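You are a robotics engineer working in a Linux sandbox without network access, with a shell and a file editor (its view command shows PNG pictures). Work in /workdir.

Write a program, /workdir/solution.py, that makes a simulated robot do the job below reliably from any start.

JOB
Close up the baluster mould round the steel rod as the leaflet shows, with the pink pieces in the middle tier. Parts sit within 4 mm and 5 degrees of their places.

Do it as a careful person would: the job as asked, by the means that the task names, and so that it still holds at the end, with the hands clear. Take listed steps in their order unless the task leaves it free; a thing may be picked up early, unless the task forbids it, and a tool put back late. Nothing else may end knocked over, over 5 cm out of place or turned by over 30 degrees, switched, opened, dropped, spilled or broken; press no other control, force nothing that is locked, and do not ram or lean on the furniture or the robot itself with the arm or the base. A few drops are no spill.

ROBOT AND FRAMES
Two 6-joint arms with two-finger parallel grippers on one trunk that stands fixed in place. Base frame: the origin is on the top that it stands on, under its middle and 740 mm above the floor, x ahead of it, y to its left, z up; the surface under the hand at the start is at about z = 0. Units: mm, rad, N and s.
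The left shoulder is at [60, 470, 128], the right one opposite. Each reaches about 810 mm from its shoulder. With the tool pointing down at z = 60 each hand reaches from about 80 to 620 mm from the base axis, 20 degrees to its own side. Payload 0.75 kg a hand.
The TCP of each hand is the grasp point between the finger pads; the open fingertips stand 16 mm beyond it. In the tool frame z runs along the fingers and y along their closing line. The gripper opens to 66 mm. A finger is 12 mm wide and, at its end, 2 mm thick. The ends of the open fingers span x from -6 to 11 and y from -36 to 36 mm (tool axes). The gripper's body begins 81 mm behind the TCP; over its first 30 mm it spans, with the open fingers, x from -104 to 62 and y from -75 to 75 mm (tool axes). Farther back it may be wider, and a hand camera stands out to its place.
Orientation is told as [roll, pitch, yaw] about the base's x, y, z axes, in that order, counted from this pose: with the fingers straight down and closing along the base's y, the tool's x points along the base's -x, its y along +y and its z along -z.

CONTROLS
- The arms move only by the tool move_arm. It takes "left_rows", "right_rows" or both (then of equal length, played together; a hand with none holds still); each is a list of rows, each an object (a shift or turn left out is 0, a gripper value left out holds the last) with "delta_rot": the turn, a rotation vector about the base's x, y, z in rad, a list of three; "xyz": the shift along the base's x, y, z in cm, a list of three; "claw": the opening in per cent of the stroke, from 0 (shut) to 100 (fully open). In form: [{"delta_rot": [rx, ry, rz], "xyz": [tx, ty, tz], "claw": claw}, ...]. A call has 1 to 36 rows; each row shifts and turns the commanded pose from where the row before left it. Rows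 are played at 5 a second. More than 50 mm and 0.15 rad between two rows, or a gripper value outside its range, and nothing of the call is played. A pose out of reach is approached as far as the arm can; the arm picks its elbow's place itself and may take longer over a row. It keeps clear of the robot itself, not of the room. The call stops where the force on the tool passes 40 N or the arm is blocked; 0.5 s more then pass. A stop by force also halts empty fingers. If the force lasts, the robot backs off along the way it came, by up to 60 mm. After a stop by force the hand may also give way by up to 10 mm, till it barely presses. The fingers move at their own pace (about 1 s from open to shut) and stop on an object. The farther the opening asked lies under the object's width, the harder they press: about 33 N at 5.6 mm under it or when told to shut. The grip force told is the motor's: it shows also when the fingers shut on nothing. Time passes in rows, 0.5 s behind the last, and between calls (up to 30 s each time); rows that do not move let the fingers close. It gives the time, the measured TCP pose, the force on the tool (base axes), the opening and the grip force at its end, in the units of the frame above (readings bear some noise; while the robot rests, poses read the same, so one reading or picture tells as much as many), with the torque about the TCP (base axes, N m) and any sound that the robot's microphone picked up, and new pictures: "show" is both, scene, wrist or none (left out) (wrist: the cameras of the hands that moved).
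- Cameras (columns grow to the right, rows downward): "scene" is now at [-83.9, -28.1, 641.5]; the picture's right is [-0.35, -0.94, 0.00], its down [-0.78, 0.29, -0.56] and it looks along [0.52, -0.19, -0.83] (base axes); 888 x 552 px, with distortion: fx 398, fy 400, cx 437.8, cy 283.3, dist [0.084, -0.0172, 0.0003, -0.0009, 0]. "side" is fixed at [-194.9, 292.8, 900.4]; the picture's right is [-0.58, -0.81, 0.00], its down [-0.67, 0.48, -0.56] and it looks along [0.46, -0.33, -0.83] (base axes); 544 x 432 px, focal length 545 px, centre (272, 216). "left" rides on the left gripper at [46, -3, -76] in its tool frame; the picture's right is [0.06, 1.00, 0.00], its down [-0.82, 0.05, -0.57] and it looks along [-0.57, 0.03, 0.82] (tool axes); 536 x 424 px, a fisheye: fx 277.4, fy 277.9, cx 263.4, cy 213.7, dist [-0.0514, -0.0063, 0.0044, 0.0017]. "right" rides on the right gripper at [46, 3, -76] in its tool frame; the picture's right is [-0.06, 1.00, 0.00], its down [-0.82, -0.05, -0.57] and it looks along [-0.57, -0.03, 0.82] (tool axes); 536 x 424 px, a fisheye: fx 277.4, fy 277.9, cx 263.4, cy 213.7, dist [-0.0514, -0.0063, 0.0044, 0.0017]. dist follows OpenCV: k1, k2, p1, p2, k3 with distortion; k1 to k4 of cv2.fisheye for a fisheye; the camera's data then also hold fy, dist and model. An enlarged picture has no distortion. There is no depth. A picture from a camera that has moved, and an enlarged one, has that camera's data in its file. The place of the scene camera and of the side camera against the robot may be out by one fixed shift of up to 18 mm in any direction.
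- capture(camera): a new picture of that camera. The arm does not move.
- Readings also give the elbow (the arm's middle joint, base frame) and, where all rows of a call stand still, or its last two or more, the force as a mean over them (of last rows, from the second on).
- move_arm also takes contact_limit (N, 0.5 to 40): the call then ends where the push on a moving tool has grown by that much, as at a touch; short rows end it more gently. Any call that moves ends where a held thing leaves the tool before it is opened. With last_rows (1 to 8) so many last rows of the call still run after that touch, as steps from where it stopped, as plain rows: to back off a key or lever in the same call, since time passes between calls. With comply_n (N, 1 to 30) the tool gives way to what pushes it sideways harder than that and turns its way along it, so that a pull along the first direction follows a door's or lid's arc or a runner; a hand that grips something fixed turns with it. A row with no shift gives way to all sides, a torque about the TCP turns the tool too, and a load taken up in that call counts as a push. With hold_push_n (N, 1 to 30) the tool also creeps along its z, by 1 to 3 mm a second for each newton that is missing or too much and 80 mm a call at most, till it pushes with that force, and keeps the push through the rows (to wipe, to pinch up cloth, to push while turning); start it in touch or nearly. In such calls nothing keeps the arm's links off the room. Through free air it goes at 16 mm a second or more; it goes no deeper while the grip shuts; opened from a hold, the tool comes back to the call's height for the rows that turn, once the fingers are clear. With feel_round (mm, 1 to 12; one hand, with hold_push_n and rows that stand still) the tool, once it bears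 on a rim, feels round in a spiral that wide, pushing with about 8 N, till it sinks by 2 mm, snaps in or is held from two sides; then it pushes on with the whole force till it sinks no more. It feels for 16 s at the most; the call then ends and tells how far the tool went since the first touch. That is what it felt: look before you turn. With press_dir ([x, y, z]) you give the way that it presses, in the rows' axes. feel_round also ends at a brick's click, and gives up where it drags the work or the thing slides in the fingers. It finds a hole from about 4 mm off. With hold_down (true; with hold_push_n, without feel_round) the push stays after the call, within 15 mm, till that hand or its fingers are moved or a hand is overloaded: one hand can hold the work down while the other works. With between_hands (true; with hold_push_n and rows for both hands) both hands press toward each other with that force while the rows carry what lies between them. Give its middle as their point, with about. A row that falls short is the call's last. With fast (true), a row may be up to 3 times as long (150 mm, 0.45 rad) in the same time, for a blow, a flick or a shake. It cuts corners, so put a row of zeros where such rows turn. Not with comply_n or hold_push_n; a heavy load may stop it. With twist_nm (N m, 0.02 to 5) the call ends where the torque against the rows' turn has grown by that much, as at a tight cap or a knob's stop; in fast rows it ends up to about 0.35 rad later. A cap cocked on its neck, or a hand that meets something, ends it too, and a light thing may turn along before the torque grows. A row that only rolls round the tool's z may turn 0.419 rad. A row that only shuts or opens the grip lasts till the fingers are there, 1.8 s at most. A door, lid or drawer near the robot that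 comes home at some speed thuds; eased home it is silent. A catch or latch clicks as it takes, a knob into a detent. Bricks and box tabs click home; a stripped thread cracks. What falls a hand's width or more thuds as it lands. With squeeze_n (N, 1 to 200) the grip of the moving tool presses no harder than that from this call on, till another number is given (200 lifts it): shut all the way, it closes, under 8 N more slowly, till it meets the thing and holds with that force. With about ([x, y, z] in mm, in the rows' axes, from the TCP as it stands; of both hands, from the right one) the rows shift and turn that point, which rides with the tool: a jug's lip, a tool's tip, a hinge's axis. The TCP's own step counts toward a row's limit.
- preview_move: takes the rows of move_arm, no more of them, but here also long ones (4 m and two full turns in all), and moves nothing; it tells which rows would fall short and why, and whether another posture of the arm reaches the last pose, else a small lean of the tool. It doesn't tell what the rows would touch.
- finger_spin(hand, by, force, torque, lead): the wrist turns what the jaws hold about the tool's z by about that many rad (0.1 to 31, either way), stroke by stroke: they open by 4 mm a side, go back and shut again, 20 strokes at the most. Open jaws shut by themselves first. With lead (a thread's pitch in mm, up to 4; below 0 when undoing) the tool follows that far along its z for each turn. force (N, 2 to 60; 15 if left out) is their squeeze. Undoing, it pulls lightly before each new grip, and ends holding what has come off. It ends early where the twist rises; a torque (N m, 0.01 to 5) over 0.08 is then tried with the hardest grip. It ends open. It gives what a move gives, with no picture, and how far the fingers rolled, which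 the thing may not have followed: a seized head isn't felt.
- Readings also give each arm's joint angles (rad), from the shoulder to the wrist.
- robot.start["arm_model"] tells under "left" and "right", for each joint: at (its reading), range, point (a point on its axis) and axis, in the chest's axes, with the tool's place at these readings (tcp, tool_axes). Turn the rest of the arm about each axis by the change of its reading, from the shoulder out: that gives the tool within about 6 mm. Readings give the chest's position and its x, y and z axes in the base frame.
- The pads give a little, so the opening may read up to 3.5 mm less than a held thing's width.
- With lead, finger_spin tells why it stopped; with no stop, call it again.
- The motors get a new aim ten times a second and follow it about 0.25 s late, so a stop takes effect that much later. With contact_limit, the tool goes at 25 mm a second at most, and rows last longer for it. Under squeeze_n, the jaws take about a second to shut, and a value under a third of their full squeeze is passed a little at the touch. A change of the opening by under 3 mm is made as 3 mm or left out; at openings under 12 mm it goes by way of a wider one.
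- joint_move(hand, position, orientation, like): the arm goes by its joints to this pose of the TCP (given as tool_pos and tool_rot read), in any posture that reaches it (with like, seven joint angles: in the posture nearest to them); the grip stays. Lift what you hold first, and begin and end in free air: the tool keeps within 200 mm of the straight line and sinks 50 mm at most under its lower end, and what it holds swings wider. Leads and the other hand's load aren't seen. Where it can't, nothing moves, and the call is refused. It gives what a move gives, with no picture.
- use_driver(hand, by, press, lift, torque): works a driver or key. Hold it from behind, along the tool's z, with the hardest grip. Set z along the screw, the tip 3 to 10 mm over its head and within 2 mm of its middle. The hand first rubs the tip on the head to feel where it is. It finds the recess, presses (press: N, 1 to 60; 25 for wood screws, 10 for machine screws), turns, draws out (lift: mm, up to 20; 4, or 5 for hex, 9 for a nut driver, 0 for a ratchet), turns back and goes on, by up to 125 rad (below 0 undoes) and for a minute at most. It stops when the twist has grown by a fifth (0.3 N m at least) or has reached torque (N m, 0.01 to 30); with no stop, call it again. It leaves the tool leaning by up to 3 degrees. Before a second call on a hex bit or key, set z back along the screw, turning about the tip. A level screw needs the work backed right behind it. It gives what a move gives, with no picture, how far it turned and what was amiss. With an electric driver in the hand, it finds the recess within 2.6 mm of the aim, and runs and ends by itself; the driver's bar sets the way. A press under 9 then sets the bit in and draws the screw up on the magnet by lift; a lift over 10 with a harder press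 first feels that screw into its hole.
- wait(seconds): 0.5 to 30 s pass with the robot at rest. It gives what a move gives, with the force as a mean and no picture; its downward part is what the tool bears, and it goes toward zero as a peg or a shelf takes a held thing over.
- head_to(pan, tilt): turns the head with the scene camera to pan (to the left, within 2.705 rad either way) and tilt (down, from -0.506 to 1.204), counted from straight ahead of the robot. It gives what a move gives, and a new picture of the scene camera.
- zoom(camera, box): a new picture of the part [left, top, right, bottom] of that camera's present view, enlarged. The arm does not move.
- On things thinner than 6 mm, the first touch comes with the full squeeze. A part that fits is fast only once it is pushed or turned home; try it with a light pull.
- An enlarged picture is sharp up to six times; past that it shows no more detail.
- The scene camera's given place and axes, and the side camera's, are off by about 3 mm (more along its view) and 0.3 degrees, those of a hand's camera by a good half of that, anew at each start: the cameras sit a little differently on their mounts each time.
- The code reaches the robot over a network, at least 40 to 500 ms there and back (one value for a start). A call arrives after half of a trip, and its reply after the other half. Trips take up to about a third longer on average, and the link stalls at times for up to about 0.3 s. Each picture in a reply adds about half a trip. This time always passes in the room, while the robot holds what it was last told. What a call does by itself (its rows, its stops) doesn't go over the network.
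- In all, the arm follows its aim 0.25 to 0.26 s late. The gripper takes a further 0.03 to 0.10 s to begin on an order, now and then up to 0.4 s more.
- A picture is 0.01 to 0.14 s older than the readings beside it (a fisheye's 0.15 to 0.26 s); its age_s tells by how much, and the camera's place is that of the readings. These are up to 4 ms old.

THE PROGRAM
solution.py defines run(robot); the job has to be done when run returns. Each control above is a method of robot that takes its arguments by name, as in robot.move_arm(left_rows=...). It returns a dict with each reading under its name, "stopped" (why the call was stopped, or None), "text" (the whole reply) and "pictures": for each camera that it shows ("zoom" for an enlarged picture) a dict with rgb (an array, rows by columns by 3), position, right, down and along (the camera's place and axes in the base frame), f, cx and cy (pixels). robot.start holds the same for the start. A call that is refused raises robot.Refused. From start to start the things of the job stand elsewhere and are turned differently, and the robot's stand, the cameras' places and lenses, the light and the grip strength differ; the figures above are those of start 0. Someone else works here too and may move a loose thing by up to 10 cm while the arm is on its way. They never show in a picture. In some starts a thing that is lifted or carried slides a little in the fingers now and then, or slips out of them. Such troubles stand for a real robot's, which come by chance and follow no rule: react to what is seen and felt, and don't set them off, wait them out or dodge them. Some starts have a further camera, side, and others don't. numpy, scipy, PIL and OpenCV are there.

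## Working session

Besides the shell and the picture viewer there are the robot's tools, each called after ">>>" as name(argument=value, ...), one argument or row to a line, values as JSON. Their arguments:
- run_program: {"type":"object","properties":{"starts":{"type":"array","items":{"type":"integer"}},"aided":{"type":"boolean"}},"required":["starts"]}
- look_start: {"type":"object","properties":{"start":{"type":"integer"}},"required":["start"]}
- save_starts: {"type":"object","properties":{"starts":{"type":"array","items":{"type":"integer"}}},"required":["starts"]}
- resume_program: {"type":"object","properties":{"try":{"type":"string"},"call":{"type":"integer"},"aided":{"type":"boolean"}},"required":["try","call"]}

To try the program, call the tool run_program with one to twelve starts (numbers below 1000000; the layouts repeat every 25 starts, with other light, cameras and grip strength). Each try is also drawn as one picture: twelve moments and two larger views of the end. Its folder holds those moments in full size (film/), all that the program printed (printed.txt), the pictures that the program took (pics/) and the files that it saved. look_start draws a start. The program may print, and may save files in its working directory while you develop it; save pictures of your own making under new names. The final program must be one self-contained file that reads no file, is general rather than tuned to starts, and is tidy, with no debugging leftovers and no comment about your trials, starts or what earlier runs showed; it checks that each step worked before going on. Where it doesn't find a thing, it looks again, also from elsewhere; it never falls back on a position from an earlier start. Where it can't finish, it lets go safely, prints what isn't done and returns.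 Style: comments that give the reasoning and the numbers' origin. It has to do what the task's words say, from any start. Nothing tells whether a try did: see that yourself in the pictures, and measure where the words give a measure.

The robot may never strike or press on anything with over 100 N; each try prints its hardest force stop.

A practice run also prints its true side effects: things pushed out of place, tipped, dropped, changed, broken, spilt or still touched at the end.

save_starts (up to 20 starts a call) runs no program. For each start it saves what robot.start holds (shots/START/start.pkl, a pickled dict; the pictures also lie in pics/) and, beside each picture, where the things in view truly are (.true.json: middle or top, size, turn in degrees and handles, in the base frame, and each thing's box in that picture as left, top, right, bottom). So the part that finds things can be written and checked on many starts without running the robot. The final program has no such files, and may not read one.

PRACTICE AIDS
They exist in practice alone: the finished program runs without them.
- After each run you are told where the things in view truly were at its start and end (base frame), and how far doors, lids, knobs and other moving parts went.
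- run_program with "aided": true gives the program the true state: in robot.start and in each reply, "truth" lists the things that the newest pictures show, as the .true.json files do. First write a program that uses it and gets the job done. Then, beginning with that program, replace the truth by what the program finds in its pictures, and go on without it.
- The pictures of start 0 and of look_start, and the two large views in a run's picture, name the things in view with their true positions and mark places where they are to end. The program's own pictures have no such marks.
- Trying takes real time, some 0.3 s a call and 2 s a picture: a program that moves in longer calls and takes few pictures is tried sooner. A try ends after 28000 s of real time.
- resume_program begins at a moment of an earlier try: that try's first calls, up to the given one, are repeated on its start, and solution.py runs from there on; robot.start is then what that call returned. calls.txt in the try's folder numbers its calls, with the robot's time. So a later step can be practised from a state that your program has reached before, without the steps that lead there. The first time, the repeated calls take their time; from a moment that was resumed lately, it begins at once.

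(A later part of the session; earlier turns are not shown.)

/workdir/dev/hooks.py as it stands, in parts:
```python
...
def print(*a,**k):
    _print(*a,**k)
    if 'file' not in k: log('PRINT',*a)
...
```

```bash
cd /workdir && cat dev/g_job.py dev/hooks.py dev/x3.py dev/tools.py dev/layouts.py dev/t_plan.txt dev/idlib.txt mont.sh
```

```text
# ----------------------------------------------------------------------------- the job
# The leaflet's steps: the part, the height of its foot, and its turn against the base.
STEPS = [("rod", ROD, 6, 0),
         ("far half of tier 1", WHITE, 30, 0), ("near half of tier 1", WHITE, 30, np.pi), ("lower frame", FRAME, 72, 0),
         ("far half of tier 2", PINK, 80, 0), ("near half of tier 2", PINK, 80, np.pi), ("upper frame", FRAME, 122, 0),
         ("far half of tier 3", WHITE, 130, 0), ("near half of tier 3", WHITE, 130, np.pi),
         ("top plate", PLATE, 172, 0), ("spout", SPOUT, 182, 0)]
KIT = [("rod holder", HOLDER, 1), ("white half", WHITE, 4), ("pink half", PINK, 2), ("frame", FRAME, 2),
       ("top plate", PLATE, 1), ("spout", SPOUT, 1)]
PERIOD = {WHITE: 360, PINK: 360, FRAME: 180, PLATE: 180, BASE: 180, HOLDER: 90, SPOUT: 1}
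PARKED = np.array([0, -0.15, 1.57, 0, 1.72, 0])  # drawn in, fingers down, outside the scene camera's view of the parts


def on_table(point, margin):
    return -margin < point[0] < 720 + margin and abs(point[1]) < 720 + margin


def stances(shape):
    return [flat(0, 0, 0, np.radians(angle)) for angle in range(0, PERIOD[shape], 10)]


class Job:
    def __init__(self, robot):
        self.head = Head(robot)
        self.arms = [Arm(robot, "left"), Arm(robot, "right")]
        self.others, self.loose, self.stack = [], [], []

    @property
    def things(self):
        return self.others + self.loose + self.stack

    def besides(self, part):
        return [thing for thing in self.things if thing is not part]

    # ------------------------------------------------------------------------- finding
    def find(self, view, shape, count, sigma=spread((6, 6, 1.5), (0.3, 0.3, 6))):
        """Up to `count` parts of a kind that aren't known yet, each borne out by an enlarged picture."""
        found, tried = [], []
        for _, T in sightings(view, shape, stances(shape), on_table):
            middle = apply(T, shape.middle)
            known = [thing.middle for thing in self.things if thing.shape is shape] + [apply(F, shape.middle) for F in found]
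            if any(norm(middle - point) < 45 for point in known):
                continue
            if any(norm(between(T, old)[3:]) < 0.6 and norm(middle - apply(old, shape.middle)) < 30 for old in tried):
                continue
            tried.append(T)
            fit = search(self.head.close(shape, T), shape, T, sigma, bodies(self.things))
            if fit.good():
                found.append(fit.T)
            if len(found) == count or len(tried) > count + 7:
                break
        return found

    def survey(self):
        for arm in self.arms:  # up first: the hands start only a little above the rod
            arm.sweep([arm.q + [0, -0.2, 0.08, 0, 0.1, 0], np.r_[arm.q[0], PARKED[1:]], PARKED])
        view = self.head.wide()
        found = self.find(view, BASE, 1, spread(10, (1, 1, 6)))
        if not found:
            raise Unfinished("the base isn't found")
        T = found[0]
        level = flat(T[0, 3], T[1, 3], 0, wrap(yaw_of(T), np.pi) % -np.pi)
        self.head.frame = flat(T[0, 3], T[1, 3], 0, yaw_of(T)) @ inv(T)
        self.stack.append(Part("base", BASE, level))
        view = self.head.last
        leans = [flat(0, 0, 0, np.radians(angle)) @ pose(rotation=rot([-0.47, 0, 0])) for angle in range(-120, -59, 5)]
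        self.others += [Part("leaflet", LEAFLET, T) for _, T in sightings(view, LEAFLET, leans, on_table)[:1]]
        for name, shape, count in KIT:
            found = [Part(name, shape, T) for T in self.find(view, shape, count)]
            if len(found) < count:
                raise Unfinished(f"a {name} isn't found")
            (self.others if shape is HOLDER else self.loose).extend(found)
        self.loose.append(Part("rod", ROD, self.others[-1].T @ pose((0, 0, 6))))

    # ------------------------------------------------------------------------- measuring
    def settle(self, arm, part, wrist, scene, marks, sigma, starts):
        """Fit the part and the hand to both cameras at once, from the best of some (part, hand) first moves.

        The scene camera sees the part in the room; the hand's camera sees it, and the fixed `marks`, from the hand.
        """
        shape, around = part.shape, bodies(self.besides(part))
        best = None
        for of_part, of_hand in starts:
            T, hand, view = of_part @ part.T, of_hand @ arm.true, wrist.moved(of_hand)
            fingers = [(Hand(arm.opening, ()), hand)]
            sights = [(scene, shape, T, around + [(Hand(arm.opening), hand)], (1, 0)),
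                      (view, shape, T, around + fingers, (1, -1))]
            sights += [(view, mark.shape, mark.T, [(shape, T)] + fingers + [b for b in around if b[1] is not mark.T], (0, -1))
                       for mark in marks]
            moves, fits = refine(sights, apply(T, shape.middle), np.r_[sigma, spread(3, 1)])
            merit = sum(fit.support * fit.count ** 0.5 for fit in fits) / (1 + sum(fit.count ** 0.5 for fit in fits))
            if best is None or merit > best[0]:
                best = (merit, moves[0] @ T, moves[1] @ hand, fits)
        return best

    def sight_loose(self, arm, part, rough):
        """Measure a part on the table and the hand against it. Raises Setback where it isn't there any more."""
        wrist, scene = arm.look(), self.head.close(part.shape, part.T)
        mark = next(thing for thing in self.others if thing.shape is HOLDER) if part.shape is ROD else part
        starts = [(np.eye(4), np.eye(4))]
        around = bodies(self.besides(mark))
        sigma = spread(9, 2.5) if rough else spread(3, 1)
        fit = search(wrist, mark.shape, mark.T, sigma, around + [(Hand(arm.opening, ()), arm.true)], arm.true[:3, 3])
        starts.append((np.eye(4), mark.T @ inv(fit.T)))
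        sigma = spread(0.5, (0.7, 0.7, 0.01)) if part.shape is ROD else spread((1, 1, 0.3), (0.1, 0.1, 1))
        merit, T, hand, fits = self.settle(arm, part, wrist, scene, [mark] * (mark is not part), sigma, starts)
        if merit < 0.55:
            raise Setback(f"the {part.name} isn't where it was")
        part.T = T
        arm.is_at(hand)

    def sight_held(self, arm, part, rough, marks):
        """Measure the part in the fingers, in the room and in the hand."""
        wrist = arm.look()
        part.T = arm.true @ arm.held
        shape, around = part.shape, bodies(self.besides(part))
        scene = self.head.close(shape, part.T)
        fingers = [(Hand(arm.opening, ()), arm.true)]
        turn = (3, 3, 0.01) if PERIOD.get(shape, 1) == 1 else 3
        slid = search(wrist, shape, part.T, spread(2, turn), fingers, arm.true[:3, 3]).T @ inv(part.T)
        starts = [(np.eye(4), np.eye(4)), (slid, np.eye(4))]
        sigma = spread(7, 2) if rough else spread(2.5, 0.8)
        T = slid @ part.T
        move = search(scene, shape, T, sigma, around + [(Hand(arm.opening), arm.true)]).T @ inv(T)
        starts.append((move @ slid, move))
        for mark in marks[-1:]:
            hidden = [(shape, T)] + fingers + [b for b in around if b[1] is not mark.T]
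            move = mark.T @ inv(search(wrist, mark.shape, mark.T, sigma, hidden, arm.true[:3, 3]).T)
            starts.append((move @ slid, move))
        merit, T, hand, fits = self.settle(arm, part, wrist, scene, marks, spread(3, turn), starts)
        if merit < 0.5:
            raise Setback(f"the {part.name} isn't seen in the fingers")
        part.T, arm.held = T, inv(hand) @ T
        arm.is_at(hand)

    # ------------------------------------------------------------------------- moving
    def travel(self, arm, goal, gap=None, part=None):
        points = hand_points(max(arm.opening, gap or 0))
        if part is not None:
            load = np.concatenate([box_points(low, high, 14) for low, high in part.shape.boxes])
            points = np.r_[points, apply(arm.held, load)]
        if not arm.sweep(route(arm, goal, Room(self.besides(part)), points), gap):
            raise Setback(f"the {arm.side} arm met something on its way")

    def park(self, arm):
        if abs(arm.q - PARKED).max() > 0.15:
            self.travel(arm, PARKED)

    def pick(self, plan):
        arm, part, way = plan.arm, plan.part, HANDLING[plan.part.shape]
        part.T = plan.start
        self.travel(arm, arm.joints(part.T @ plan.grasp @ pose((0, 0, -STANDOFF))), way.gap)
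        self.sight_loose(arm, part, True)
        for back, within in ((32, 1.5), (0, 1.0)):
            arm.move(part.T @ plan.grasp @ pose((0, 0, -back)), within)
            self.sight_loose(arm, part, False)
        goal = part.T @ plan.grasp
        if arm.miss(goal)[0] > 1.3:
            arm.move(goal, 1.0)
        arm.grip(0)
        if not way.width[0] < arm.opening < way.width[1]:
            raise Setback(f"the fingers shut to {arm.opening} mm on the {part.name}")
        arm.held = inv(arm.true) @ part.T
        arm.friction.unsettle(0.006)
        arm.move(shifted(arm.true, UP * way.lift), 5, pace=8)
        self.sight_held(arm, part, False, [])

    def place(self, plan):
        arm, part, way, seat = plan.arm, plan.part, HANDLING[plan.part.shape], plan.seat
        marks = self.stack[-3:]
        marks = [mark for mark in marks if mark.shape is not ROD]

        def aim(shift):
            """The hand's pose that has the part at this shift from its seat."""
            return shifted(seat, plan.axes @ shift) @ inv(arm.held)

        def foot():
            return apply(arm.held, part.shape.middle * [1, 1, 0])

        self.travel(arm, arm.joints(aim(plan.entry)), part=part)
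        self.sight_held(arm, part, True, marks)
        if part.shape in (FRAME, PLATE):
            arm.move(aim(plan.entry), 3, point=foot())
        arm.move(aim(way.steps[0]), 1.5, pace=12, point=foot())
        self.sight_held(arm, part, False, marks)
        hover = way.steps[-1]
        for attempt in range(6):
            for _ in range(4):
                arm.move(aim(hover), 0.6, pace=6, point=foot(), tries=4)
                self.sight_held(arm, part, False, marks)
                if astray(part, seat) < 1.0:
                    break
            arm.follow(arm.line(aim((0, 0, -3)), 3), learn=False)
            self.sight_held(arm, part, False, marks)
            if seated(part, seat):
                break
        else:
            raise Setback(f"the {part.name} doesn't go into its seat")
        arm.relax()
        arm.held = None
        arm.grip(arm.opening + 9)
        arm.friction.unsettle(0.006)
        arm.move(arm.true @ pose((0, 0, -50)), 6, pace=8)
        self.loose.remove(part)
        self.stack.append(part)
        hidden = bodies(self.besides(part)) + [(Hand(arm.opening), arm.true)]
        fit = search(self.head.close(part.shape, part.T), part.shape, part.T, spread(1.5, 1), hidden)
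        part.T = fit.T

    def seat_for(self, shape, height, turn):
        return self.stack[0].T @ flat(0, 0, height, turn)

    def do(self, name, shape, height, turn):
        seat = self.seat_for(shape, height, turn)
        options = plans(self.arms, [part for part in self.loose if part.shape is shape], seat, self.things)
        if not options:
            raise Unfinished(f"no arm can take the {name}")
        plan = options[0]
        plan.axes = seat[:3, :3]
        for arm in self.arms:
            if arm is not plan.arm:
                self.park(arm)
        self.pick(plan)
        self.place(plan)


def astray(part, seat):
    """How far sideways the part's foot is from where it is to go, at the worst of its corners."""
    shape = part.shape
    corners = lattice(shape.low * [1, 1, 0], shape.high * [1, 1, 0], 999) * (0.6 if shape in (FRAME, PLATE) else 1)
    if shape in (ROD, SPOUT):
        corners = corners * 0
    return radius_of(apply(part.T, corners) - apply(seat, corners)).max()


def seated(part, seat):
    foot = part.shape.middle * [1, 1, 0]
    return abs(apply(part.T, foot)[2] - seat[2, 3]) < (8 if part.shape is ROD else 2.5) and tilt_of(part.T) < 3


def run(robot):
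    job = Job(robot)
    job.survey()
    for step in STEPS:
        job.do(*step)
    for arm in job.arms:
        job.park(arm)


# ---- development hooks
from PIL import Image
import time as _time, pickle
_REC=open('rec.pkl','wb')
np.set_printoptions(precision=1,suppress=True,linewidth=200)
def ps(T): return f"{T[:3,3]} r{np.degrees(Rotation.from_matrix(T[:3,:3]).as_euler('ZYX')[::-1])}"
def dd(A,B): return between(A,B)*[1,1,1,57.3,57.3,57.3]
_LOG=open('log.txt','w'); _N=[0]; _J=[None]
def log(*a): print(f"[{_N[0]} t{max(a_.reply['time_s'] for a_ in _J[0].arms):.0f}]" if _J[0] else '',*a,file=_LOG,flush=True)
_print=print
def print(*a,**k):
    _print(*a,**k)
    if 'file' not in k: log('PRINT',*a)
def overlay(view,items,others):
    im=view.rgb.copy()
    for shape,T in items:
        e=Edges(view,shape,T,[o for o in others+items if o[1] is not T],apply(T,shape.middle))
        if not len(e.pixels): continue
        off,st=e.peaks(4); ok=(st*np.exp(-.5*off**2)).max(1)>0.4
        for p,o in zip(e.pixels,ok): cv2.circle(im,tuple(np.round(p*16).astype(int)),9,(0,255,0) if o else (255,0,0),-1,cv2.LINE_AA,4)
    return im
def wrapm(cls,name):
    def deco(f):
        old=getattr(cls,name); setattr(cls,name,lambda self,*a,**k: f(old,self,*a,**k))
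    return deco
class Counting:
    def __init__(s,r): s._r=r; s.start=r.start; s.Refused=r.Refused
    def __getattr__(s,n):
        f=getattr(s._r,n)
        def g(**k):
            _N[0]+=1; r=f(**k)
            if n in('move_arm','wait'): pickle.dump((_N[0],n,k,{a:b for a,b in r.items() if a not in('pictures',)},[a.command for a in _J[0].arms]),_REC); _REC.flush()
            return r

        return g
@wrapm(Job,'__init__')
def _(old,self,robot): old(self,Counting(robot)); _J[0]=self
@wrapm(Job,'survey')
def _(old,self):
    try: old(self)
    finally:
        log('frame',ps(self.head.frame))
        for t in self.things: log(' ',t.name,ps(t.T))
@wrapm(Job,'settle')
def _(old,self,arm,part,wrist,scene,marks,sigma,starts):
    r=old(self,arm,part,wrist,scene,marks,sigma,starts); merit,T,hand,fits=r
    around=bodies([t for t in self.besides(part) if t not in marks])
    a=overlay(scene,[(part.shape,T)],bodies(self.besides(part))+[(Hand(arm.opening),hand)])
    b=overlay(wrist.moved(hand@inv(arm.true)),[(part.shape,T)]+bodies(marks),around+[(Hand(arm.opening,()),hand)])
    o=np.zeros((max(a.shape[0],b.shape[0]),a.shape[1]+b.shape[1],3),np.uint8); o[:a.shape[0],:a.shape[1]]=a; o[:b.shape[0],a.shape[1]:]=b
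    Image.fromarray(o).save(f'o{_N[0]:04d}.jpg',quality=88)
    p=getattr(self,'_plan',None); extra=''
    if p is not None and arm.held is not None:
        extra=f"inhand{dd(p.grasp,inv(T)@hand)}"
        if len(marks): S=p.seat; f=part.shape.middle*[1,1,0]; extra+=f" OFF{apply(T,f)-apply(S,f)}{dd(S,T)[3:]}"
    elif p is not None: extra=f"off{dd(T@p.grasp,hand)} part moved{dd(part.T,T)[[0,1,5]]}"
    log(f"  see m{merit:.2f}",' '.join(f'{f.support:.2f}/{f.count}' for f in fits),'dhand',dd(arm.true,hand),extra)
    return r
@wrapm(Arm,'move')
def _(old,self,true,*a,**k):
    n=_N[0]; r=old(self,true,*a,**k); log('  move',r,_N[0]-n,'calls',np.round(self.miss(true,k.get('point',(0,0,16))),1),'F',np.round(self.reply[self.side+'_ft_force'])); return r
@wrapm(Arm,'grip')
def _(old,self,*a,**k): old(self,*a,**k); log('  grip',self.opening,self.squeeze)
@wrapm(Job,'travel')
def _(old,self,arm,goal,*a,**k):
    old(self,arm,goal,*a,**k); log('  travel',arm.side,'miss',dd(arm.chain.forward(goal),arm.read),'q',np.round(arm.q,2).tolist(),'err',arm.error*[1,1,1,57,57,57])
@wrapm(Job,'pick')
def _(old,self,plan):
    self._plan=plan; G=plan.grasp
    log('PICK',plan.part.name,plan.arm.side,f"lean{np.degrees(np.arccos(-G[2,2])):.0f}{'u' if G[2,0]>0 else 'd'} cost{plan.cost:.1f}",ps(plan.start),'entry',plan.entry); old(self,plan)
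@wrapm(Job,'place')
def _(old,self,plan):
    log('PLACE'); old(self,plan); f=plan.part.shape.middle*[1,1,0]
    print('placed',plan.part.name,apply(plan.part.T,f)-apply(plan.seat,f),dd(plan.seat,plan.part.T)[3:],'call',_N[0])
def ident(job,arm):
    rng=np.random.default_rng(1); sg=1 if arm.side=='left' else -1
    for P,lean in(((330,0,150),34),((300,sg*260,150),30)):
        T=pose(P,rot([-sg*np.radians(lean),0,0])@rot([0,0,np.pi/2])@FINGERS_DOWN)
        q0=arm.joints(T); job.travel(arm,q0); log('IDENT',arm.side,q0)
        qc=arm.chain.inverse(arm.command,q0); way=np.ones(6)
        for i in range(45):
            way=np.where(rng.random(6)<0.22,-way,way); way=np.where(abs(qc-q0)>.06,np.sign(q0-qc),way)
            qc=qc+way*rng.random(6)*np.array([.006,.016,.011,.009,.008,.009])
            arm.play([qc]*(1 if i%3 else 3))
            if i%9==8: arm.note(arm.robot.wait(seconds=2))
        arm.friction.unsettle(.01)
    job.park(arm)
def grips(job,shape,grasps):
    for lean,up,tips in grasps:
        G=leaning(tips,lean,up); way=HANDLING[shape]; way.grasps=[(G,0)]
        arm=job.arms[1]; opts=[]
        for part in job.loose:
            if part.shape is shape: opts+=[(c,part,T) for c,T,q in ways_to_take(arm,part,G,Room(job.besides(part))) if c<99]
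        if not opts: log('no way',lean,up); continue
        c,part,T=min(opts,key=first); plan=Plan(c,arm,part,G,T,None,None)
        try:
            job.pick(plan); T0=flat(*part.T[:2,3],0,yaw_of(part.T))
            arm.note(arm.robot.wait(seconds=4)); job.sight_held(arm,part,False,[])
            arm.move(shifted(T0,[0,0,4])@inv(arm.held),1.5,pace=8); arm.follow(arm.line(shifted(T0,[0,0,-1])@inv(arm.held),3),learn=False)
            job.sight_held(arm,part,False,[]); arm.relax(); part.T=flat(*part.T[:2,3],0,yaw_of(part.T))
        except Setback as e: log('SETBACK',e)
        arm.held=None; arm.grip(min(66,arm.opening+14)); arm.move(arm.true@pose((0,0,-50)),6,pace=10)
def run(robot):
    t0=_time.time(); job=Job(robot); job.survey(); y=robot.start['left_tool_pos'][1]
    if y>380:
        for arm in job.arms: ident(job,arm)
    elif y>280: grips(job,FRAME,[(24,True,(69,0,4)),(8,False,(69,0,4)),(36,True,(66,0,4))])
    elif y>250: grips(job,PLATE,[(24,True,(69,0,4)),(8,False,(69,0,4)),(36,True,(66,0,4))])
    else: grips(job,SPOUT,[(20,True,(-2.5,0,20)),(35,True,(-4,0,20)),(20,False,(-2.5,0,20))])
    print('real',_time.time()-t0)
import sys,json,glob,time
from PIL import Image
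for f in sorted(glob.glob('/workdir/dev/[a-z]_*.py')): exec(compile(open(f).read(),f,'exec'))
np.set_printoptions(precision=2,suppress=True,linewidth=200)
def load(path):
    c=json.load(open(path+'.json')); c={k:(np.array(v) if isinstance(v,list) else v) for k,v in c.items()}
    c['rgb']=np.array(Image.open(path+'.png').convert('RGB')); return c
def draw(view,items,others=(),k=1,gamma=1.0):
    im=(255*(view.rgb/255.)**gamma).astype(np.uint8)
    im=cv2.resize(im,None,fx=k,fy=k,interpolation=cv2.INTER_CUBIC)
    for shape,T in items:
        e=Edges(view,shape,T,[o for o in list(others)+list(items) if o[1] is not T],apply(T,shape.middle))
        if not len(e.pixels): continue
        off,st=e.peaks(4); ok=(st*np.exp(-.5*off**2)).max(1)>0.4
        for p,o in zip(e.pixels,ok): cv2.circle(im,tuple(np.round(((p+.5)*k-.5)*16).astype(int)),16,(0,255,0) if o else (255,0,0),-1,cv2.LINE_AA,4)
    return im
def sheet(ims,path,cols=2,scale=1):
    h=max(i.shape[0] for i in ims); w=max(i.shape[1] for i in ims); rows=(len(ims)+cols-1)//cols
    o=np.zeros((h*rows,w*cols,3),np.uint8)
    for k,i in enumerate(ims): o[h*(k//cols):h*(k//cols)+i.shape[0],w*(k%cols):w*(k%cols)+i.shape[1]]=i
    if scale!=1: o=cv2.resize(o,None,fx=scale,fy=scale,interpolation=cv2.INTER_AREA)
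    Image.fromarray(o).save(path)
def ps(T): return f"{T[:3,3]} rot{np.degrees(Rotation.from_matrix(T[:3,:3]).as_euler('ZYX')[::-1])}"
import pickle
BASEXY={0:(270,-100),1:(320,-100),2:(320,-100),3:(320,-100),4:(320,0),5:(320,0),6:(320,-100),7:(320,-100),8:(320,50),9:(320,-100),10:(270,-50),11:(320,0),12:(320,50)}
class FakeRobot:
    def __init__(s,n): s.start=pickle.load(open(f'/workdir/shots/{n}/start.pkl','rb'))
def layout(n):
    parts=[]
    for x in json.load(open(f'/workdir/shots/{n}/pics/000_scene.true.json'))['things']:
        S={'white':WHITE,'pink':PINK,'blue':FRAME,'green':PLATE,'pouring':SPOUT,'steel':ROD,'rod':HOLDER,'leaflet':LEAFLET}.get(x['name'].split()[0])
        if S is None: continue
        T=flat(*x['centre'][:2],x['foot_top_z'][0],np.radians(x['yaw']))
        if S in(WHITE,PINK): T=T@pose((0,-22,0))
        if S is LEAFLET: T=T@pose((0,-96,0),rot([-.47,0,0]))
        parts.append(Part(x['name'],S,T))
    parts.append(Part('base',BASE,flat(*BASEXY[n],0,-np.pi/2)))
    return parts
exec(open('/workdir/dev/tools.py').read()); exec(open('/workdir/dev/layouts.py').read())
def desc(p):
    G=p.grasp; lean=np.degrees(np.arccos(-G[2,2])); up=G[2,0]>0
    return f"{p.arm.side[0]}{lean:.0f}{'u' if up else 'd'}:{p.cost:.1f}"
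for n in range(13):
    things=layout(n); r=FakeRobot(n); arms=[Arm(r,'left'),Arm(r,'right')]; B=things[-1].T; loose=list(things); out=[]; t0=time.time()
    for S,z,yaw in [(ROD,6,0),(WHITE,30,0),(WHITE,30,np.pi),(FRAME,72,0),(PINK,80,0),(PINK,80,np.pi),(FRAME,122,0),(WHITE,130,0),(WHITE,130,np.pi),(PLATE,172,0),(SPOUT,182,0)]:
        seat=B@flat(0,0,z,yaw); steps=HANDLING[S].steps
        c=[p for p in loose if p.shape is S]
        P=plans(arms,c,seat,things)
        if not P: out.append('NONE'); p=c[0]
        else: out.append(desc(P[0])); p=P[0].part
        p.T=seat; loose.remove(p)
    print(n,round(time.time()-t0),' '.join(out))
exec(open('/workdir/dev/tools.py').read()); exec(open('/workdir/dev/layouts.py').read())
def plot(sets,w=450,h=200,line=True,title=''):
    im=np.full((h,w,3),255,np.uint8); X=np.concatenate([s[0] for s in sets]); Y=np.concatenate([s[1] for s in sets])
    f=lambda x,y:np.c_[10+(x-X.min())/(np.ptp(X)+1e-9)*(w-20),h-10-(y-Y.min())/(np.ptp(Y)+1e-9)*(h-30)].astype(np.int32)
    for (x,y),col in zip(sets,((0,0,220),(220,0,0),(0,150,0),(0,0,0))):
        p=f(x,y)
        if line: cv2.polylines(im,[p],False,col,1,cv2.LINE_AA)
        for a in p: cv2.circle(im,tuple(a.tolist()),2,col,-1)
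    cv2.putText(im,f"{title} x {X.min():.1f}..{X.max():.1f} y {Y.min():.2f}..{Y.max():.2f}",(5,13),0,.42,(0,0,0),1,cv2.LINE_AA); cv2.rectangle(im,(0,0),(w-1,h-1),(128,128,128)); return im
def recs(path):
    f=open(path,'rb'); o=[]
    while True:
        try: o.append(pickle.load(f))
        except EOFError: return o
def series(run,n,side):
    r=FakeRobot(n); arm=Arm(r,side); cmd=arm.read.copy(); ch=arm.chain; out=[]; qc=arm.q
    for k,name,args,rep,_ in recs(f'/workdir/runs/{run}/rec.pkl'):
        rows=args.get(side+'_rows')
        if rows is None and name!='wait': continue
        qs=[]
        for row in rows or []:
            cmd=nudged(cmd,np.r_[np.array(row.get('xyz',[0,0,0]))*10,row.get('delta_rot',[0,0,0])],cmd[:3,3]); qc=ch.inverse(cmd,qc); qs.append(qc)
        arm.note(rep); q=arm.q; T=ch.forward(q)
        J=np.stack([between(T,ch.forward(q+e*1e-5))/1e-5 for e in np.eye(6)],1); J[:3]/=1000
        tau=J.T@np.r_[rep[side+'_ft_force'],rep[side+'_torque']]
        out.append(dict(k=k,t=rep['time_s'],qc=qc,q=q,tau=tau,rows=len(rows or []),qs=qs,qj=np.array(rep[side+'_joint angles'])))
    return out
#!/bin/bash
# mont.sh run n1 n2 ... : stack overlays
d=$1; shift
python3 - "$d" "$@" <<'P'
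import sys,glob
from PIL import Image, ImageDraw
d=glob.glob('/workdir/runs/'+sys.argv[1]+'*')[0]
ims=[]
for n in sys.argv[2:]:
    im=Image.open(f'{d}/o{int(n):04d}.jpg'); ImageDraw.Draw(im).text((5,5),n,fill=(255,255,0)); ims.append(im)
cols=1 if len(ims)<=2 else 2; w=max(i.width for i in ims); h=max(i.height for i in ims)
o=Image.new('RGB',(w*cols,h*((len(ims)+cols-1)//cols)))
for k,i in enumerate(ims): o.paste(i,(w*(k%cols),h*(k//cols)))
if cols==2: o=o.resize((o.width*2//3,o.height*2//3),Image.LANCZOS)
o.save('/workdir/v/t.jpg',quality=90)
P
```

View /workdir/start0/pics/000_scene.png

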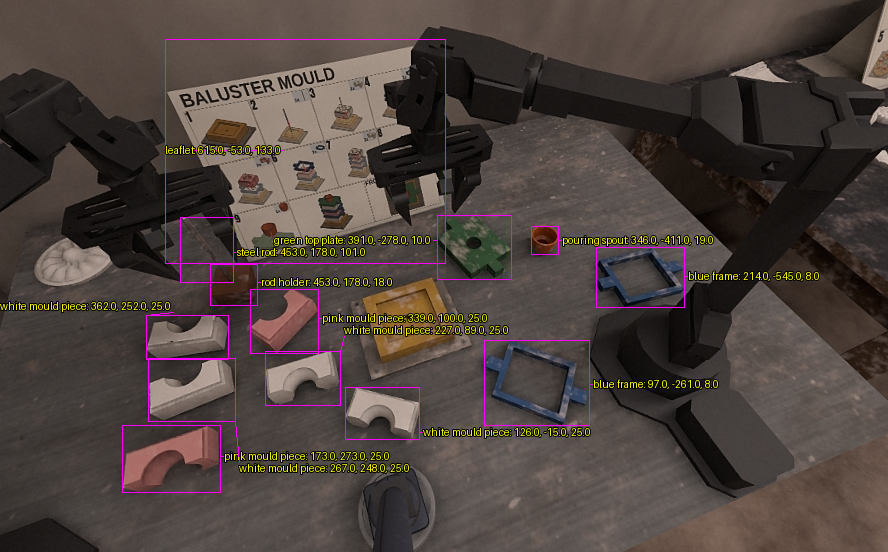

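```bash
cd /workdir && ls runs/008_start4 | head -5; cut -c1-230 runs/008_start4/log.txt | sed -n 14,130p
```

```text
calls.txt
film
film.png
log.txt
o0019.jpg
[16 t7]   rod [481.  296.5   3.2] r[0.2 0.1 2.6]
[16 t7]   base [317.2 -11.8   0. ] r[  0.    0.  -89.9]
[16 t7] PICK rod left lean40d cost1.4 [481.  296.5   3.2] r[  -0.1    0.1 -117.4] entry (0, 0, 62)
[17 t28]   travel left miss [-0.   0.6 -7.2  1.9  0.8 -0.3] q [-0.79, 0.66, 1.13, 0.68, 1.63, -1.92] err [0. 0. 0. 0. 0. 0.]
[19 t29]   see m0.58 0.37/185 0.59/172 0.86/164 dhand [  2.2 -16.3   4.5   1.4  -2.8  -0.4] off[-19.9 -58.9  54.3   3.6  -1.9  -0.8] part moved[ 0.1 -0.  -0. ]
[21 t34]   move True 2 calls [1.5 0.5] F [-5.  6. -6.]
[23 t34]   see m0.62 0.35/95 0.64/176 0.87/138 dhand [ 1.   1.5 -1.  -0.   0.3 -0.3] off[ -8.5 -16.2  22.4   0.1   0.3   0.1] part moved[-0.  -0.2  0. ]
[27 t42]   move True 4 calls [0.6 0.1] F [ 2. -2.  1.]
[29 t43]   see m0.67 0.35/62 0.78/152 0.82/125 dhand [ 0.1 -0.7  0.1  0.1 -0.  -0.1] off[ 0.6 -1.   0.6  0.3 -0.1 -0.1] part moved[ 0.  -0.1 -0. ]
[30 t47]   grip 6.9 30.0
[31 t50]   move True 1 calls [3.2 0.1] F [-5.  4. -7.]
[33 t51]   see m0.60 0.48/125 0.75/176 dhand [ 1.6 -0.8  0.1  0.9  0.4  0. ] inhand[ 1.5  1.5  1.3 -0.4 -0.3 -0.1]
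[33 t51] PLACE
[34 t57]   travel left miss [ 1.9  1.6 -0.4 -0.2  0.1  0. ] q [-1.31, 0.64, 1.1, 0.66, 1.26, -1.5] err [  4.9 -16.3   3.8   2.4  -2.   -0.9]
[36 t58]   see m0.91 0.00/0 0.96/174 0.93/257 dhand [-7.9 -3.7  1.1 -2.3 -0.4  0.4] inhand[ 0.3  0.4  1.3 -0.2 -0.9 -0.1] OFF[-5.8 -7.1 62.8][-2.3 -0.8  0.5]
[38 t64]   move True 2 calls [0.7 0.3] F [-3. 10. -5.]
[40 t65]   see m0.91 0.00/0 0.96/171 0.92/283 dhand [-0.4  0.1 -0.6  0.  -0.2 -0.1] inhand[ 0.4  0.3 -0.1 -0.1 -0.8 -0.3] OFF[-0.6 -0.6 39.2][-0.2 -0.   0.1]
[44 t74]   move False 4 calls [1.5 0.2] F [-4. 14. -5.]
[46 t75]   see m0.88 0.00/0 0.91/174 0.92/296 dhand [-0.6  0.1 -0.1 -0.  -0.1 -0.1] inhand[ 0.2  0.   0.9 -0.1 -0.2 -0.3] OFF[-2.1 -0.5 24.7][ 0.   0.5 -0.3]
[49 t82]   move True 3 calls [0.5 0.1] F [ 1. -4. -3.]
[51 t83]   see m0.90 0.00/0 0.93/174 0.92/294 dhand [-0.2 -0.1  0.1 -0.1 -0.1 -0. ] inhand[ 0.5  0.3  0.8 -0.1 -0.7 -0.3] OFF[ 1.4 -0.4 27.6][-0.1 -0.5 -0. ]
[54 t90]   move True 3 calls [0.5 0.2] F [  2. -10.  -2.]
[56 t91]   see m0.90 0.00/0 0.94/172 0.92/294 dhand [-0.   0.3 -0.1  0.  -0.   0.1] inhand[ 0.8  0.3  0.5 -0.  -0.6 -0.3] OFF[ 0.4 -0.3 27.5][ 0.1 -0.  -0.2]
[59 t97]   see m0.90 0.00/0 0.94/164 0.92/277 dhand [-0.1 -0.8  0.4 -0.1  0.2 -0.1] inhand[ 1.7 -0.  -0.1  2.   6.7 -0.3] OFF[ 1.  -2.1 21.9][ 0.4  4.9 -0.9]
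[63 t106]   move False 4 calls [2.  0.2] F [  4. -18.   0.]
[65 t108]   see m0.90 0.00/0 0.93/180 0.92/276 dhand [-0.5 -0.6  0.4 -0.1  0.1 -0.1] inhand[ 1.4 -0.  -0.4  0.7  6.4 -0.5] OFF[-0.  -5.  27.4][-1.6 -0.3 -0.1]
[69 t116]   move False 4 calls [2.2 0.3] F [ 0. -2. -1.]
[71 t117]   see m0.88 0.00/0 0.89/180 0.92/274 dhand [-0.3 -0.2 -0.   0.  -0.2 -0. ] inhand[ 1.2  0.2 -0.4  0.4  7.  -0.6] OFF[-2.6  0.1 25. ][-0.   0.7 -0. ]
[75 t126]   move False 4 calls [1.9 0.4] F [-2.  8. -4.]
[77 t127]   see m0.90 0.00/0 0.95/179 0.92/261 dhand [ 0.4  0.   0.1 -0.   0.2 -0. ] inhand[ 1.2  0.1 -0.6  0.3  6.4 -0.6] OFF[ 2.2 -1.  29.1][-0.4 -0.6  0.2]
[81 t135]   move True 4 calls [0.4 0.1] F [ 0. -7. -2.]
[83 t136]   see m0.90 0.00/0 0.94/178 0.93/271 dhand [-0.3  0.1 -0.1 -0.  -0.1  0. ] inhand[ 1.4  0.3 -1.2  0.3  6.6 -0.6] OFF[-0.3 -0.1 28. ][-0.1 -0.  -0. ]
[86 t142]   see m0.89 0.00/0 0.91/173 0.93/253 dhand [-0.3 -0.1  0.3 -0.   0.  -0.1] inhand[ 2.2 -0.7 -1.3  1.9 14.4 -0.7] OFF[-0.8 -1.1 20.7][ 0.6  5.6 -0.3]
[90 t152]   move False 4 calls [0.6 0.2] F [ 0. -1. -2.]
[92 t153]   see m0.89 0.00/0 0.92/173 0.93/243 dhand [-0.7 -1.   0.4 -0.1  0.2 -0.2] inhand[ 1.4 -0.1 -0.6  0.8 14.3 -1. ] OFF[-1.6 -2.7 26.2][-1.2  0.  -0.2]
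[96 t161]   move False 4 calls [1.2 0.2] F [ 1. -5.  1.]
[98 t162]   see m0.90 0.00/0 0.92/176 0.93/239 dhand [-0.1 -0.2 -0.1  0.  -0.1  0. ] inhand[ 1.5  0.  -0.6  0.6 14.1 -1. ] OFF[ 0.2  0.2 25.7][ 0.  -0.2 -0.1]
[101 t168]   see m0.88 0.00/0 0.88/163 0.94/228 dhand [-0.5 -0.3  0.1 -0.1  0.1 -0.2] inhand[ 3.  -0.1 -1.   1.8 21.7 -1.2] OFF[ 0.6  0.9 18.5][ 0.2  5.3 -0.4]
[105 t178]   move False 4 calls [1.2 0.3] F [-2.  6. -2.]
[107 t178]   see m0.88 0.00/0 0.89/163 0.94/211 dhand [-0.7 -0.7  0.3 -0.1  0.1 -0.1] inhand[ 2.1  0.  -1.1  0.8 22.3 -1.4] OFF[-2.8 -2.4 26.1][-0.9  0.8  0.1]
[111 t187]   move False 4 calls [1.9 0.3] F [-2.  9. -4.]
[113 t188]   see m0.88 0.89/7 0.88/166 0.95/198 dhand [ 0.4  0.7 -0.1 -0.1  0.2 -0.2] inhand[ 3.3 -0.2 -4.8  0.6 23.8 -1.6] OFF[-0.2  1.2 29.9][-0.3  1.8  0.3]
[117 t196]   move False 4 calls [1.6 0.2] F [ 1. -7. -2.]
[119 t197]   see m0.89 0.99/13 0.87/166 0.95/212 dhand [-0.1 -0.5  0.1 -0.   0.  -0.1] inhand[ 2.8  0.1 -5.1  0.6 23.8 -1.7] OFF[-0.7 -1.1 26.1][-0.2  0.1  0.1]
[123 t206]   move False 4 calls [1.7 0.2] F [-1.  6. -2.]
[125 t207]   see m0.88 1.00/11 0.87/166 0.93/210 dhand [-0.5 -0.2 -0.1  0.  -0.2  0. ] inhand[ 3.  -0.1 -5.2  0.5 24.1 -1.7] OFF[-0.5  0.7 26.9][-0.   0.1  0. ]
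[128 t213]   see m0.89 0.97/17 0.89/161 0.93/292 dhand [ 0.1 -0.4 -0.3 -0.1  0.2 -0.1] inhand[ 3.5 -0.2 -5.3  1.5 24.6 -1.6] OFF[0.9 0.2 2.6][ 1.   0.2 -0.3]
[130 t218]   grip 16.0 0.0
[131 t221]   move True 1 calls [4.8 0.6] F [ 1. -8. -2.]
[132 t221] PRINT placed rod [ 0.7 -0.2  1.9] [-0.2 -0.1 -0.3] call 132
[133 t232]   travel left miss [ 1.8  0.3  5.6 -0.8 -0.8  0.1] q [0.01, -0.15, 1.55, -0.01, 1.72, 0.01] err [ -7.5 -23.7   5.4  -0.6  -2.1  -1.9]
[133 t232] PICK white half right lean34u cost1.1 [132.3 132.7  -0.6] r[  0.1  -0.  -92.4] entry (0, 48, 38)
[134 t240]   travel right miss [  1.1  -5.4 -13.7  -3.2   0.2   0.3] q [1.29, 0.65, 1.26, 0.32, 0.77, 2.75] err [0. 0. 0. 0. 0. 0.]
[136 t241]   see m0.80 0.84/304 0.80/368 dhand [-8.9 -4.7 15.5 -4.2 -4.2 -2.2] off[ -1.8 -51.   64.3  -7.4  -4.1  -2. ] part moved[-0.1 -0.   0. ]
[142 t254]   move False 6 calls [1.9 0.2] F [ 4. 10.  3.]
[144 t254]   see m0.84 0.82/312 0.91/308 dhand [ 11.2  -7.9 -11.4   5.6   5.9  -0.8] off[ 13.2 -25.5  13.2   5.7   5.8  -0.7] part moved[-0. -0. -0.]
[150 t266]   move False 6 calls [2.1 0.2] F [ 2.  7. -3.]
[152 t267]   see m0.80 0.83/166 0.82/352 dhand [-3.1  0.2 -0.7  0.9 -0.1  0.3] off[-3.4  0.2 -2.6  0.7 -0.1  0.2] part moved[ 0.  0. -0.]
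[155 t274]   move True 3 calls [0.8 0.3] F [-1. -6. -0.]
[156 t276]   grip 22.1 30.2
[158 t280]   move True 2 calls [0.8 0.2] F [ 2. 15. -3.]
[160 t281]   see m0.78 0.82/208 0.80/316 dhand [-1.6 -0.2  0.2  0.   0.5  0.4] inhand[ 2.3  0.9  0.8 -0.2 -0.4  4.7]
[160 t281] PLACE
[161 t293]   travel right miss [ 1.9 -0.6  3.6  0.2 -0.9 -0.6] q [0.78, 0.81, 0.92, 0.49, 1.16, 2.12] err [ -2.5 -12.7   3.6   2.2   2.3  -2.2]
[163 t294]   see m0.85 0.95/249 0.77/314 0.91/138 dhand [ 2.2 -0.3  2.1  0.7 -1.1 -0.2] inhand[ 1.9  0.9  0.4 -0.2 -0.4  4.8] OFF[54.3  0.  43.9][ 0.9 -2.1 -0.9]
[166 t304]   move True 3 calls [1.3 0.4] F [-8. -9. -5.]
[168 t305]   see m0.85 0.94/245 0.80/314 0.87/114 dhand [ 0.6  0.5 -0.4 -0.2  0.  -0.3] inhand[ 1.5  0.8  0.6 -0.3 -0.4  4.8] OFF[ 8.3 -0.3 16.3][-0.4  0.2 -0.4]
[172 t316]   move False 4 calls [0.8 0.1] F [-3. -3. -6.]
[174 t316]   see m0.86 0.95/245 0.80/314 0.91/104 dhand [ 0.3 -0.2 -0.2 -0.2  0.1 -0.1] inhand[ 1.6  0.7  0.4 -0.3 -0.5  4.8] OFF[0.  0.1 9.8][-0.2  0.1 -0.2]
[177 t324]   see m0.84 0.96/244 0.77/315 0.86/110 dhand [ 0.4 -0.3  0.1  0.1 -0.1 -0.1] inhand[ 1.8  0.8  0.6 -0.   0.3  4.5] OFF[0.9 0.9 6. ][ 0.   0.1 -0. ]
[180 t333]   move True 3 calls [0.5 0.1] F [-5. -5. -6.]
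[182 t334]   see m0.85 0.95/243 0.78/313 0.88/104 dhand [-0.3  0.1  0.2 -0.   0.1  0.1] inhand[ 2.2  0.5  0.7 -0.1  0.2  4.4] OFF[ 0.6  0.5 10.6][ 0.1 -0.1  0.2]
[185 t341]   see m0.86 0.95/242 0.80/313 0.90/123 dhand [ 0.3 -0.2 -0.1 -0.  -0.1 -0.1] inhand[2.1 0.5 0.4 0.1 0.9 4.2] OFF[1.2 1.1 6.2][ 0.1 -0.1 -0.1]
[189 t352]   move False 4 calls [2.4 0.2] F [-8. -8. -4.]
[191 t353]   see m0.86 0.95/242 0.80/315 0.91/101 dhand [-0.1  0.2  0.1 -0.1  0.1  0.1] inhand[2.  0.7 0.6 0.  0.9 4.2] OFF[ 0.8  0.1 12.5][-0.2  0.2  0. ]
[194 t361]   see m0.85 0.95/242 0.77/313 0.91/121 dhand [ 0.5 -0.4 -0.1  0.   0.  -0.1] inhand[2.3 0.5 0.4 0.2 1.5 3.9] OFF[1.9 1.9 6.7][ 0.4  0.1 -0.4]
[198 t371]   move False 4 calls [1.2 0.1] F [-5. -5. -3.]
[200 t372]   see m0.85 0.96/239 0.78/314 0.91/98 dhand [-0.4  0.2 -0.1 -0.  -0.   0. ] inhand[2.3 0.3 0.3 0.2 1.5 3.9] OFF[-0.5 -0.5 11. ][ 0.  -0.2  0. ]
[203 t380]   see m0.86 0.95/242 0.79/313 0.92/120 dhand [ 0.5 -0.3  0.1 -0.  -0.1 -0.1] inhand[2.4 0.7 0.4 0.3 2.1 3.7] OFF[1.2 1.  6.1][ 0.1 -0.1 -0.2]
[207 t390]   move False 4 calls [0.9 0.2] F [ 2.  3. -5.]
[209 t392]   see m0.86 0.95/240 0.79/314 0.93/101 dhand [-0.3  0.2  0.3 -0.   0.   0.1] inhand[ 2.3 -0.   0.8  0.2  2.1  3.7] OFF[1.  0.4 9.3][-0.1 -0.   0.1]
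[213 t402]   move False 4 calls [0.7 0.2] F [ 5.  4. -0.]
[215 t403]   see m0.86 0.96/237 0.79/313 0.92/100 dhand [-0.  -0.1 -0.1 -0.  -0.   0. ] inhand[2.2 0.3 0.5 0.3 2.1 3.7] OFF[ 0.4 -0.5 10.3][-0.1 -0.1 -0.1]
[218 t410]   see m0.85 0.95/239 0.77/308 0.92/119 dhand [ 0.4 -0.3 -0.2  0.1  0.  -0.1] inhand[2.6 0.3 0.4 0.4 2.5 3.3] OFF[0.9 0.9 5.8][ 0.3 -0.  -0.3]
[222 t421]   move False 4 calls [1.3 0.1] F [-0. -0. -5.]
[224 t422]   see m0.85 0.96/239 0.79/310 0.88/106 dhand [-0.2  0.2  0.3 -0.  -0.   0.1] inhand[2.3 0.3 0.5 0.4 2.4 3.3] OFF[0.7 0.1 9.3][ 0.1 -0.1  0. ]
[227 t429]   see m0.85 0.95/240 0.77/313 0.92/119 dhand [ 0.1 -0.3 -0.2  0.1 -0.  -0.1] inhand[2.3 0.1 0.8 0.6 1.1 3.3] OFF[0.8 0.9 4.4][ 1.8  0.2 -0.1]
```

```bash
cd /workdir && cat > /tmp/a.py <<'E'
exec(open('/workdir/dev/idlib.txt').read())
np.set_printoptions(precision=1,suppress=True,linewidth=220,formatter={'float':lambda v:f'{v:6.1f}'})
S=series('009_start4',4,'left')
q0=S[2]['q']
for s in S[2:40]:
    print(s['k'],s['rows'],f"{s['t']:.1f}",(s['qc']-q0)*1000,(s['qc']-s['q'])*1000,s['tau']*10)
E
python3 /tmp/a.py
```

```text
18 3 28.1 [   6.6   -8.5   14.0  -33.2  -31.7   35.3] [   6.6   -8.5   14.0  -33.2  -31.7   35.3] [  -3.8    1.8   13.4   -0.5    9.8   -1.0]
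19 1 29.1 [   7.8   -4.3    5.7  -30.6  -35.6   44.1] [   7.3   -4.9   11.9  -34.4  -34.7   37.5] [  -9.8   20.9   60.3    4.7   33.8   -1.1]
20 1 30.3 [  10.9   -2.4   -1.1  -23.6  -30.7   52.4] [   5.8   -7.0   15.1  -27.8  -35.2   32.1] [  -8.9   11.5   43.0    3.2   27.3   -0.5]
21 3 31.7 [   7.4    1.7  -10.4  -28.2  -26.6   59.2] [   2.1   -4.6   14.6  -32.7  -33.2   36.9] [  -8.5   21.0   60.9    5.7   34.1   -0.8]
22 1 32.7 [   8.5    3.0  -19.8  -36.0  -33.6   63.4] [   3.8   -8.0   20.4  -42.8  -43.0   42.2] [  -9.9   13.1   54.9    5.6   36.7    0.6]
23 1 33.7 [   9.8   -7.2  -28.6  -44.7  -34.8   67.8] [   5.0  -19.5   20.1  -37.3  -41.4   41.2] [ -10.3   25.6   52.1    5.4   28.6   -0.0]
24 3 35.1 [  14.8  -21.4  -35.9  -42.4  -40.9   69.7] [   5.1  -33.8   28.0  -36.3  -44.4   38.4] [  -0.8   24.5   32.7    3.8   16.7   -0.6]
25 1 36.1 [  18.9  -18.5  -40.3  -42.5  -43.0   73.5] [   7.5  -31.0   29.3  -39.7  -43.6   41.4] [  -4.3   23.6   34.6    3.7   18.8   -0.1]
26 1 37.1 [  13.7   -8.4  -49.2  -45.6  -47.4   75.2] [   2.9  -21.5   21.2  -40.8  -39.3   40.2] [   0.8   15.0   34.0    5.5   21.0    0.0]
27 0 39.9 [  13.7   -8.4  -49.2  -45.6  -47.4   75.2] [   3.1  -21.1   22.8  -40.2  -39.0   39.1] [   1.3    9.6   24.4    4.1   15.4    0.1]
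28 3 41.3 [   9.5   -6.3  -45.0  -41.8  -52.7   79.3] [   1.1  -18.7   27.3  -33.9  -42.7   39.7] [  -3.2    5.8   18.8    2.5   12.3    0.4]
29 1 42.3 [   8.9   -3.1  -41.9  -39.0  -55.2   84.5] [   2.2  -15.3   29.9  -34.3  -37.8   36.9] [   5.5  -11.3  -20.7   -3.0   -9.1   -0.8]
30 1 43.4 [   4.7    4.9  -41.1  -34.6  -56.9   85.7] [  -0.2   -7.9   31.0  -29.8  -35.5   32.0] [   4.1  -23.3  -13.2   -1.1   -2.9   -0.2]
31 3 44.8 [  -1.1   11.4  -37.8  -26.9  -57.9   79.1] [   3.8   -6.7   32.0  -37.9  -35.4   41.7] [   1.0  -19.5  -10.2   -1.9   -2.4   -0.2]
32 1 45.8 [   2.7   22.4  -32.1  -24.2  -61.1   70.6] [   6.0   -6.5   33.2  -30.7  -38.4   30.5] [  -1.0  -34.0  -34.7   -4.4  -10.3    0.8]
33 1 46.8 [   0.4   30.5  -31.9  -19.7  -68.8   68.1] [   4.0   -3.5   29.8  -34.7  -36.0   33.9] [   3.7  -27.9  -27.8   -3.9   -8.0   -0.3]
34 3 48.2 [  -5.6   34.7  -41.2  -14.3  -62.4   62.4] [   3.5   -6.0   21.2  -41.4  -36.6   42.1] [  -2.9   12.5   46.7    4.7   27.1   -0.1]
35 1 49.2 [  -6.4   38.3  -35.0  -10.8  -56.1   57.0] [   2.2   -5.2   27.5  -33.7  -33.9   32.7] [  -1.1   -3.2   11.6    0.6    7.6   -0.3]
36 1 50.2 [  -6.8   22.9  -29.1   -3.8  -51.8   51.5] [   1.7  -20.0   32.2  -31.9  -39.3   29.7] [   5.2   -5.9  -17.5   -0.9  -12.7    0.3]
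37 0 53.0 [  -6.8   22.9  -29.1   -3.8  -51.8   51.5] [   2.3  -20.1   31.7  -33.9  -39.9   31.2] [   6.5   -3.9  -11.8   -0.4   -9.2   -0.2]
38 3 54.4 [  -5.9   31.0  -27.5    2.6  -54.0   50.2] [   1.6  -12.9   28.6  -26.3  -41.0   26.1] [  -3.0  -13.4  -20.4   -4.1  -11.3   -0.3]
39 1 55.4 [ -11.6   18.3  -34.9   10.2  -61.5   50.0] [   0.0  -25.2   20.3  -33.0  -44.0   32.0] [   7.9   13.7    7.8    2.8    2.4    0.0]
40 1 56.4 [  -9.9   16.7  -26.8   16.1  -66.4   49.7] [   1.3  -26.3   29.2  -26.1  -44.8   26.9] [   3.4  -13.3  -41.7   -4.3  -22.9   -0.1]
41 3 57.8 [  -8.6   10.1  -31.9   24.1  -63.9   49.9] [   2.4  -33.1   23.9  -30.6  -40.8   26.5] [   5.7   12.2   -5.8    0.3   -8.2   -0.5]
42 1 58.8 [  -7.8   16.3  -28.1   31.9  -60.5   50.7] [   3.1  -24.7   24.0  -33.9  -32.9   29.2] [   4.9    1.4  -14.3   -0.8  -11.7   -0.3]
43 1 59.9 [  -4.0   26.1  -28.5   24.7  -54.2   42.4] [   6.8  -16.5   26.9  -36.5  -36.5   26.9] [  -3.7   -0.1    3.3    0.8    0.8    0.9]
44 3 61.2 [  -0.1   41.3  -24.6   31.5  -54.7   40.9] [   4.9   -5.8   31.2  -27.9  -40.0   24.0] [  -5.3  -21.2  -12.9   -3.8   -2.5   -0.2]
45 1 62.3 [   5.7   34.0  -15.4   31.0  -57.8   35.9] [   5.2  -14.1   31.0  -28.5  -41.8   23.1] [  -1.1  -18.7  -33.6   -3.5  -14.8    0.7]
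46 1 63.3 [   6.1   33.1  -13.1   29.7  -65.7   35.9] [   5.7  -14.4   31.1  -30.3  -47.4   24.7] [  -4.4  -17.2  -21.8   -2.5   -7.1    1.4]
47 0 66.1 [   6.1   33.1  -13.1   29.7  -65.7   35.9] [   4.6  -14.2   28.4  -29.1  -46.8   22.2] [  -2.7  -12.6  -15.4   -1.6   -4.8    0.6]
48 3 67.5 [   7.7   42.3   -4.2   27.3  -63.4   43.3] [   6.2   -4.7   25.9  -28.1  -34.7   30.6] [  -3.9  -33.3  -34.2   -4.8  -10.1    0.4]
49 1 68.5 [   8.9   38.4    1.2   22.6  -67.3   48.2] [   7.1   -9.3   31.0  -32.5  -39.2   34.6] [   0.6  -26.4  -25.9   -2.6   -7.9    0.6]
50 1 69.5 [   7.8   30.7    5.3   17.0  -71.3   48.5] [   6.0  -17.5   34.6  -34.7  -43.4   31.7] [   5.2  -22.0  -39.0   -2.9  -18.0    0.3]
51 3 70.9 [   6.9   37.8   10.2   11.3  -74.3   54.6] [   4.8  -11.2   35.5  -35.8  -43.5   35.9] [  -5.8   -5.8    7.7    0.0    6.7    0.5]
52 1 71.9 [  11.0   24.4   14.1    2.8  -67.8   63.4] [   7.3  -24.3   37.7  -41.4  -37.7   39.3] [  -6.3  -19.2  -35.0   -5.8  -18.9   -0.0]
53 1 73.0 [   8.2   14.2   18.3   -6.1  -64.6   60.7] [   3.9  -33.5   34.3  -37.6  -38.1   35.8] [   6.9    1.5  -38.7   -1.9  -30.0    0.7]
54 3 74.4 [   4.3    9.7   26.1   -8.0  -62.0   55.8] [  -0.5  -37.1   29.3  -29.7  -34.6   26.8] [  14.6    0.2  -44.2   -0.7  -32.2    0.5]
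55 1 75.4 [   3.7    6.4   37.1   -1.5  -55.0   56.3] [   2.8  -41.0   31.1  -33.7  -34.2   36.9] [   5.4    9.9  -25.3   -2.2  -23.2   -0.7]
```

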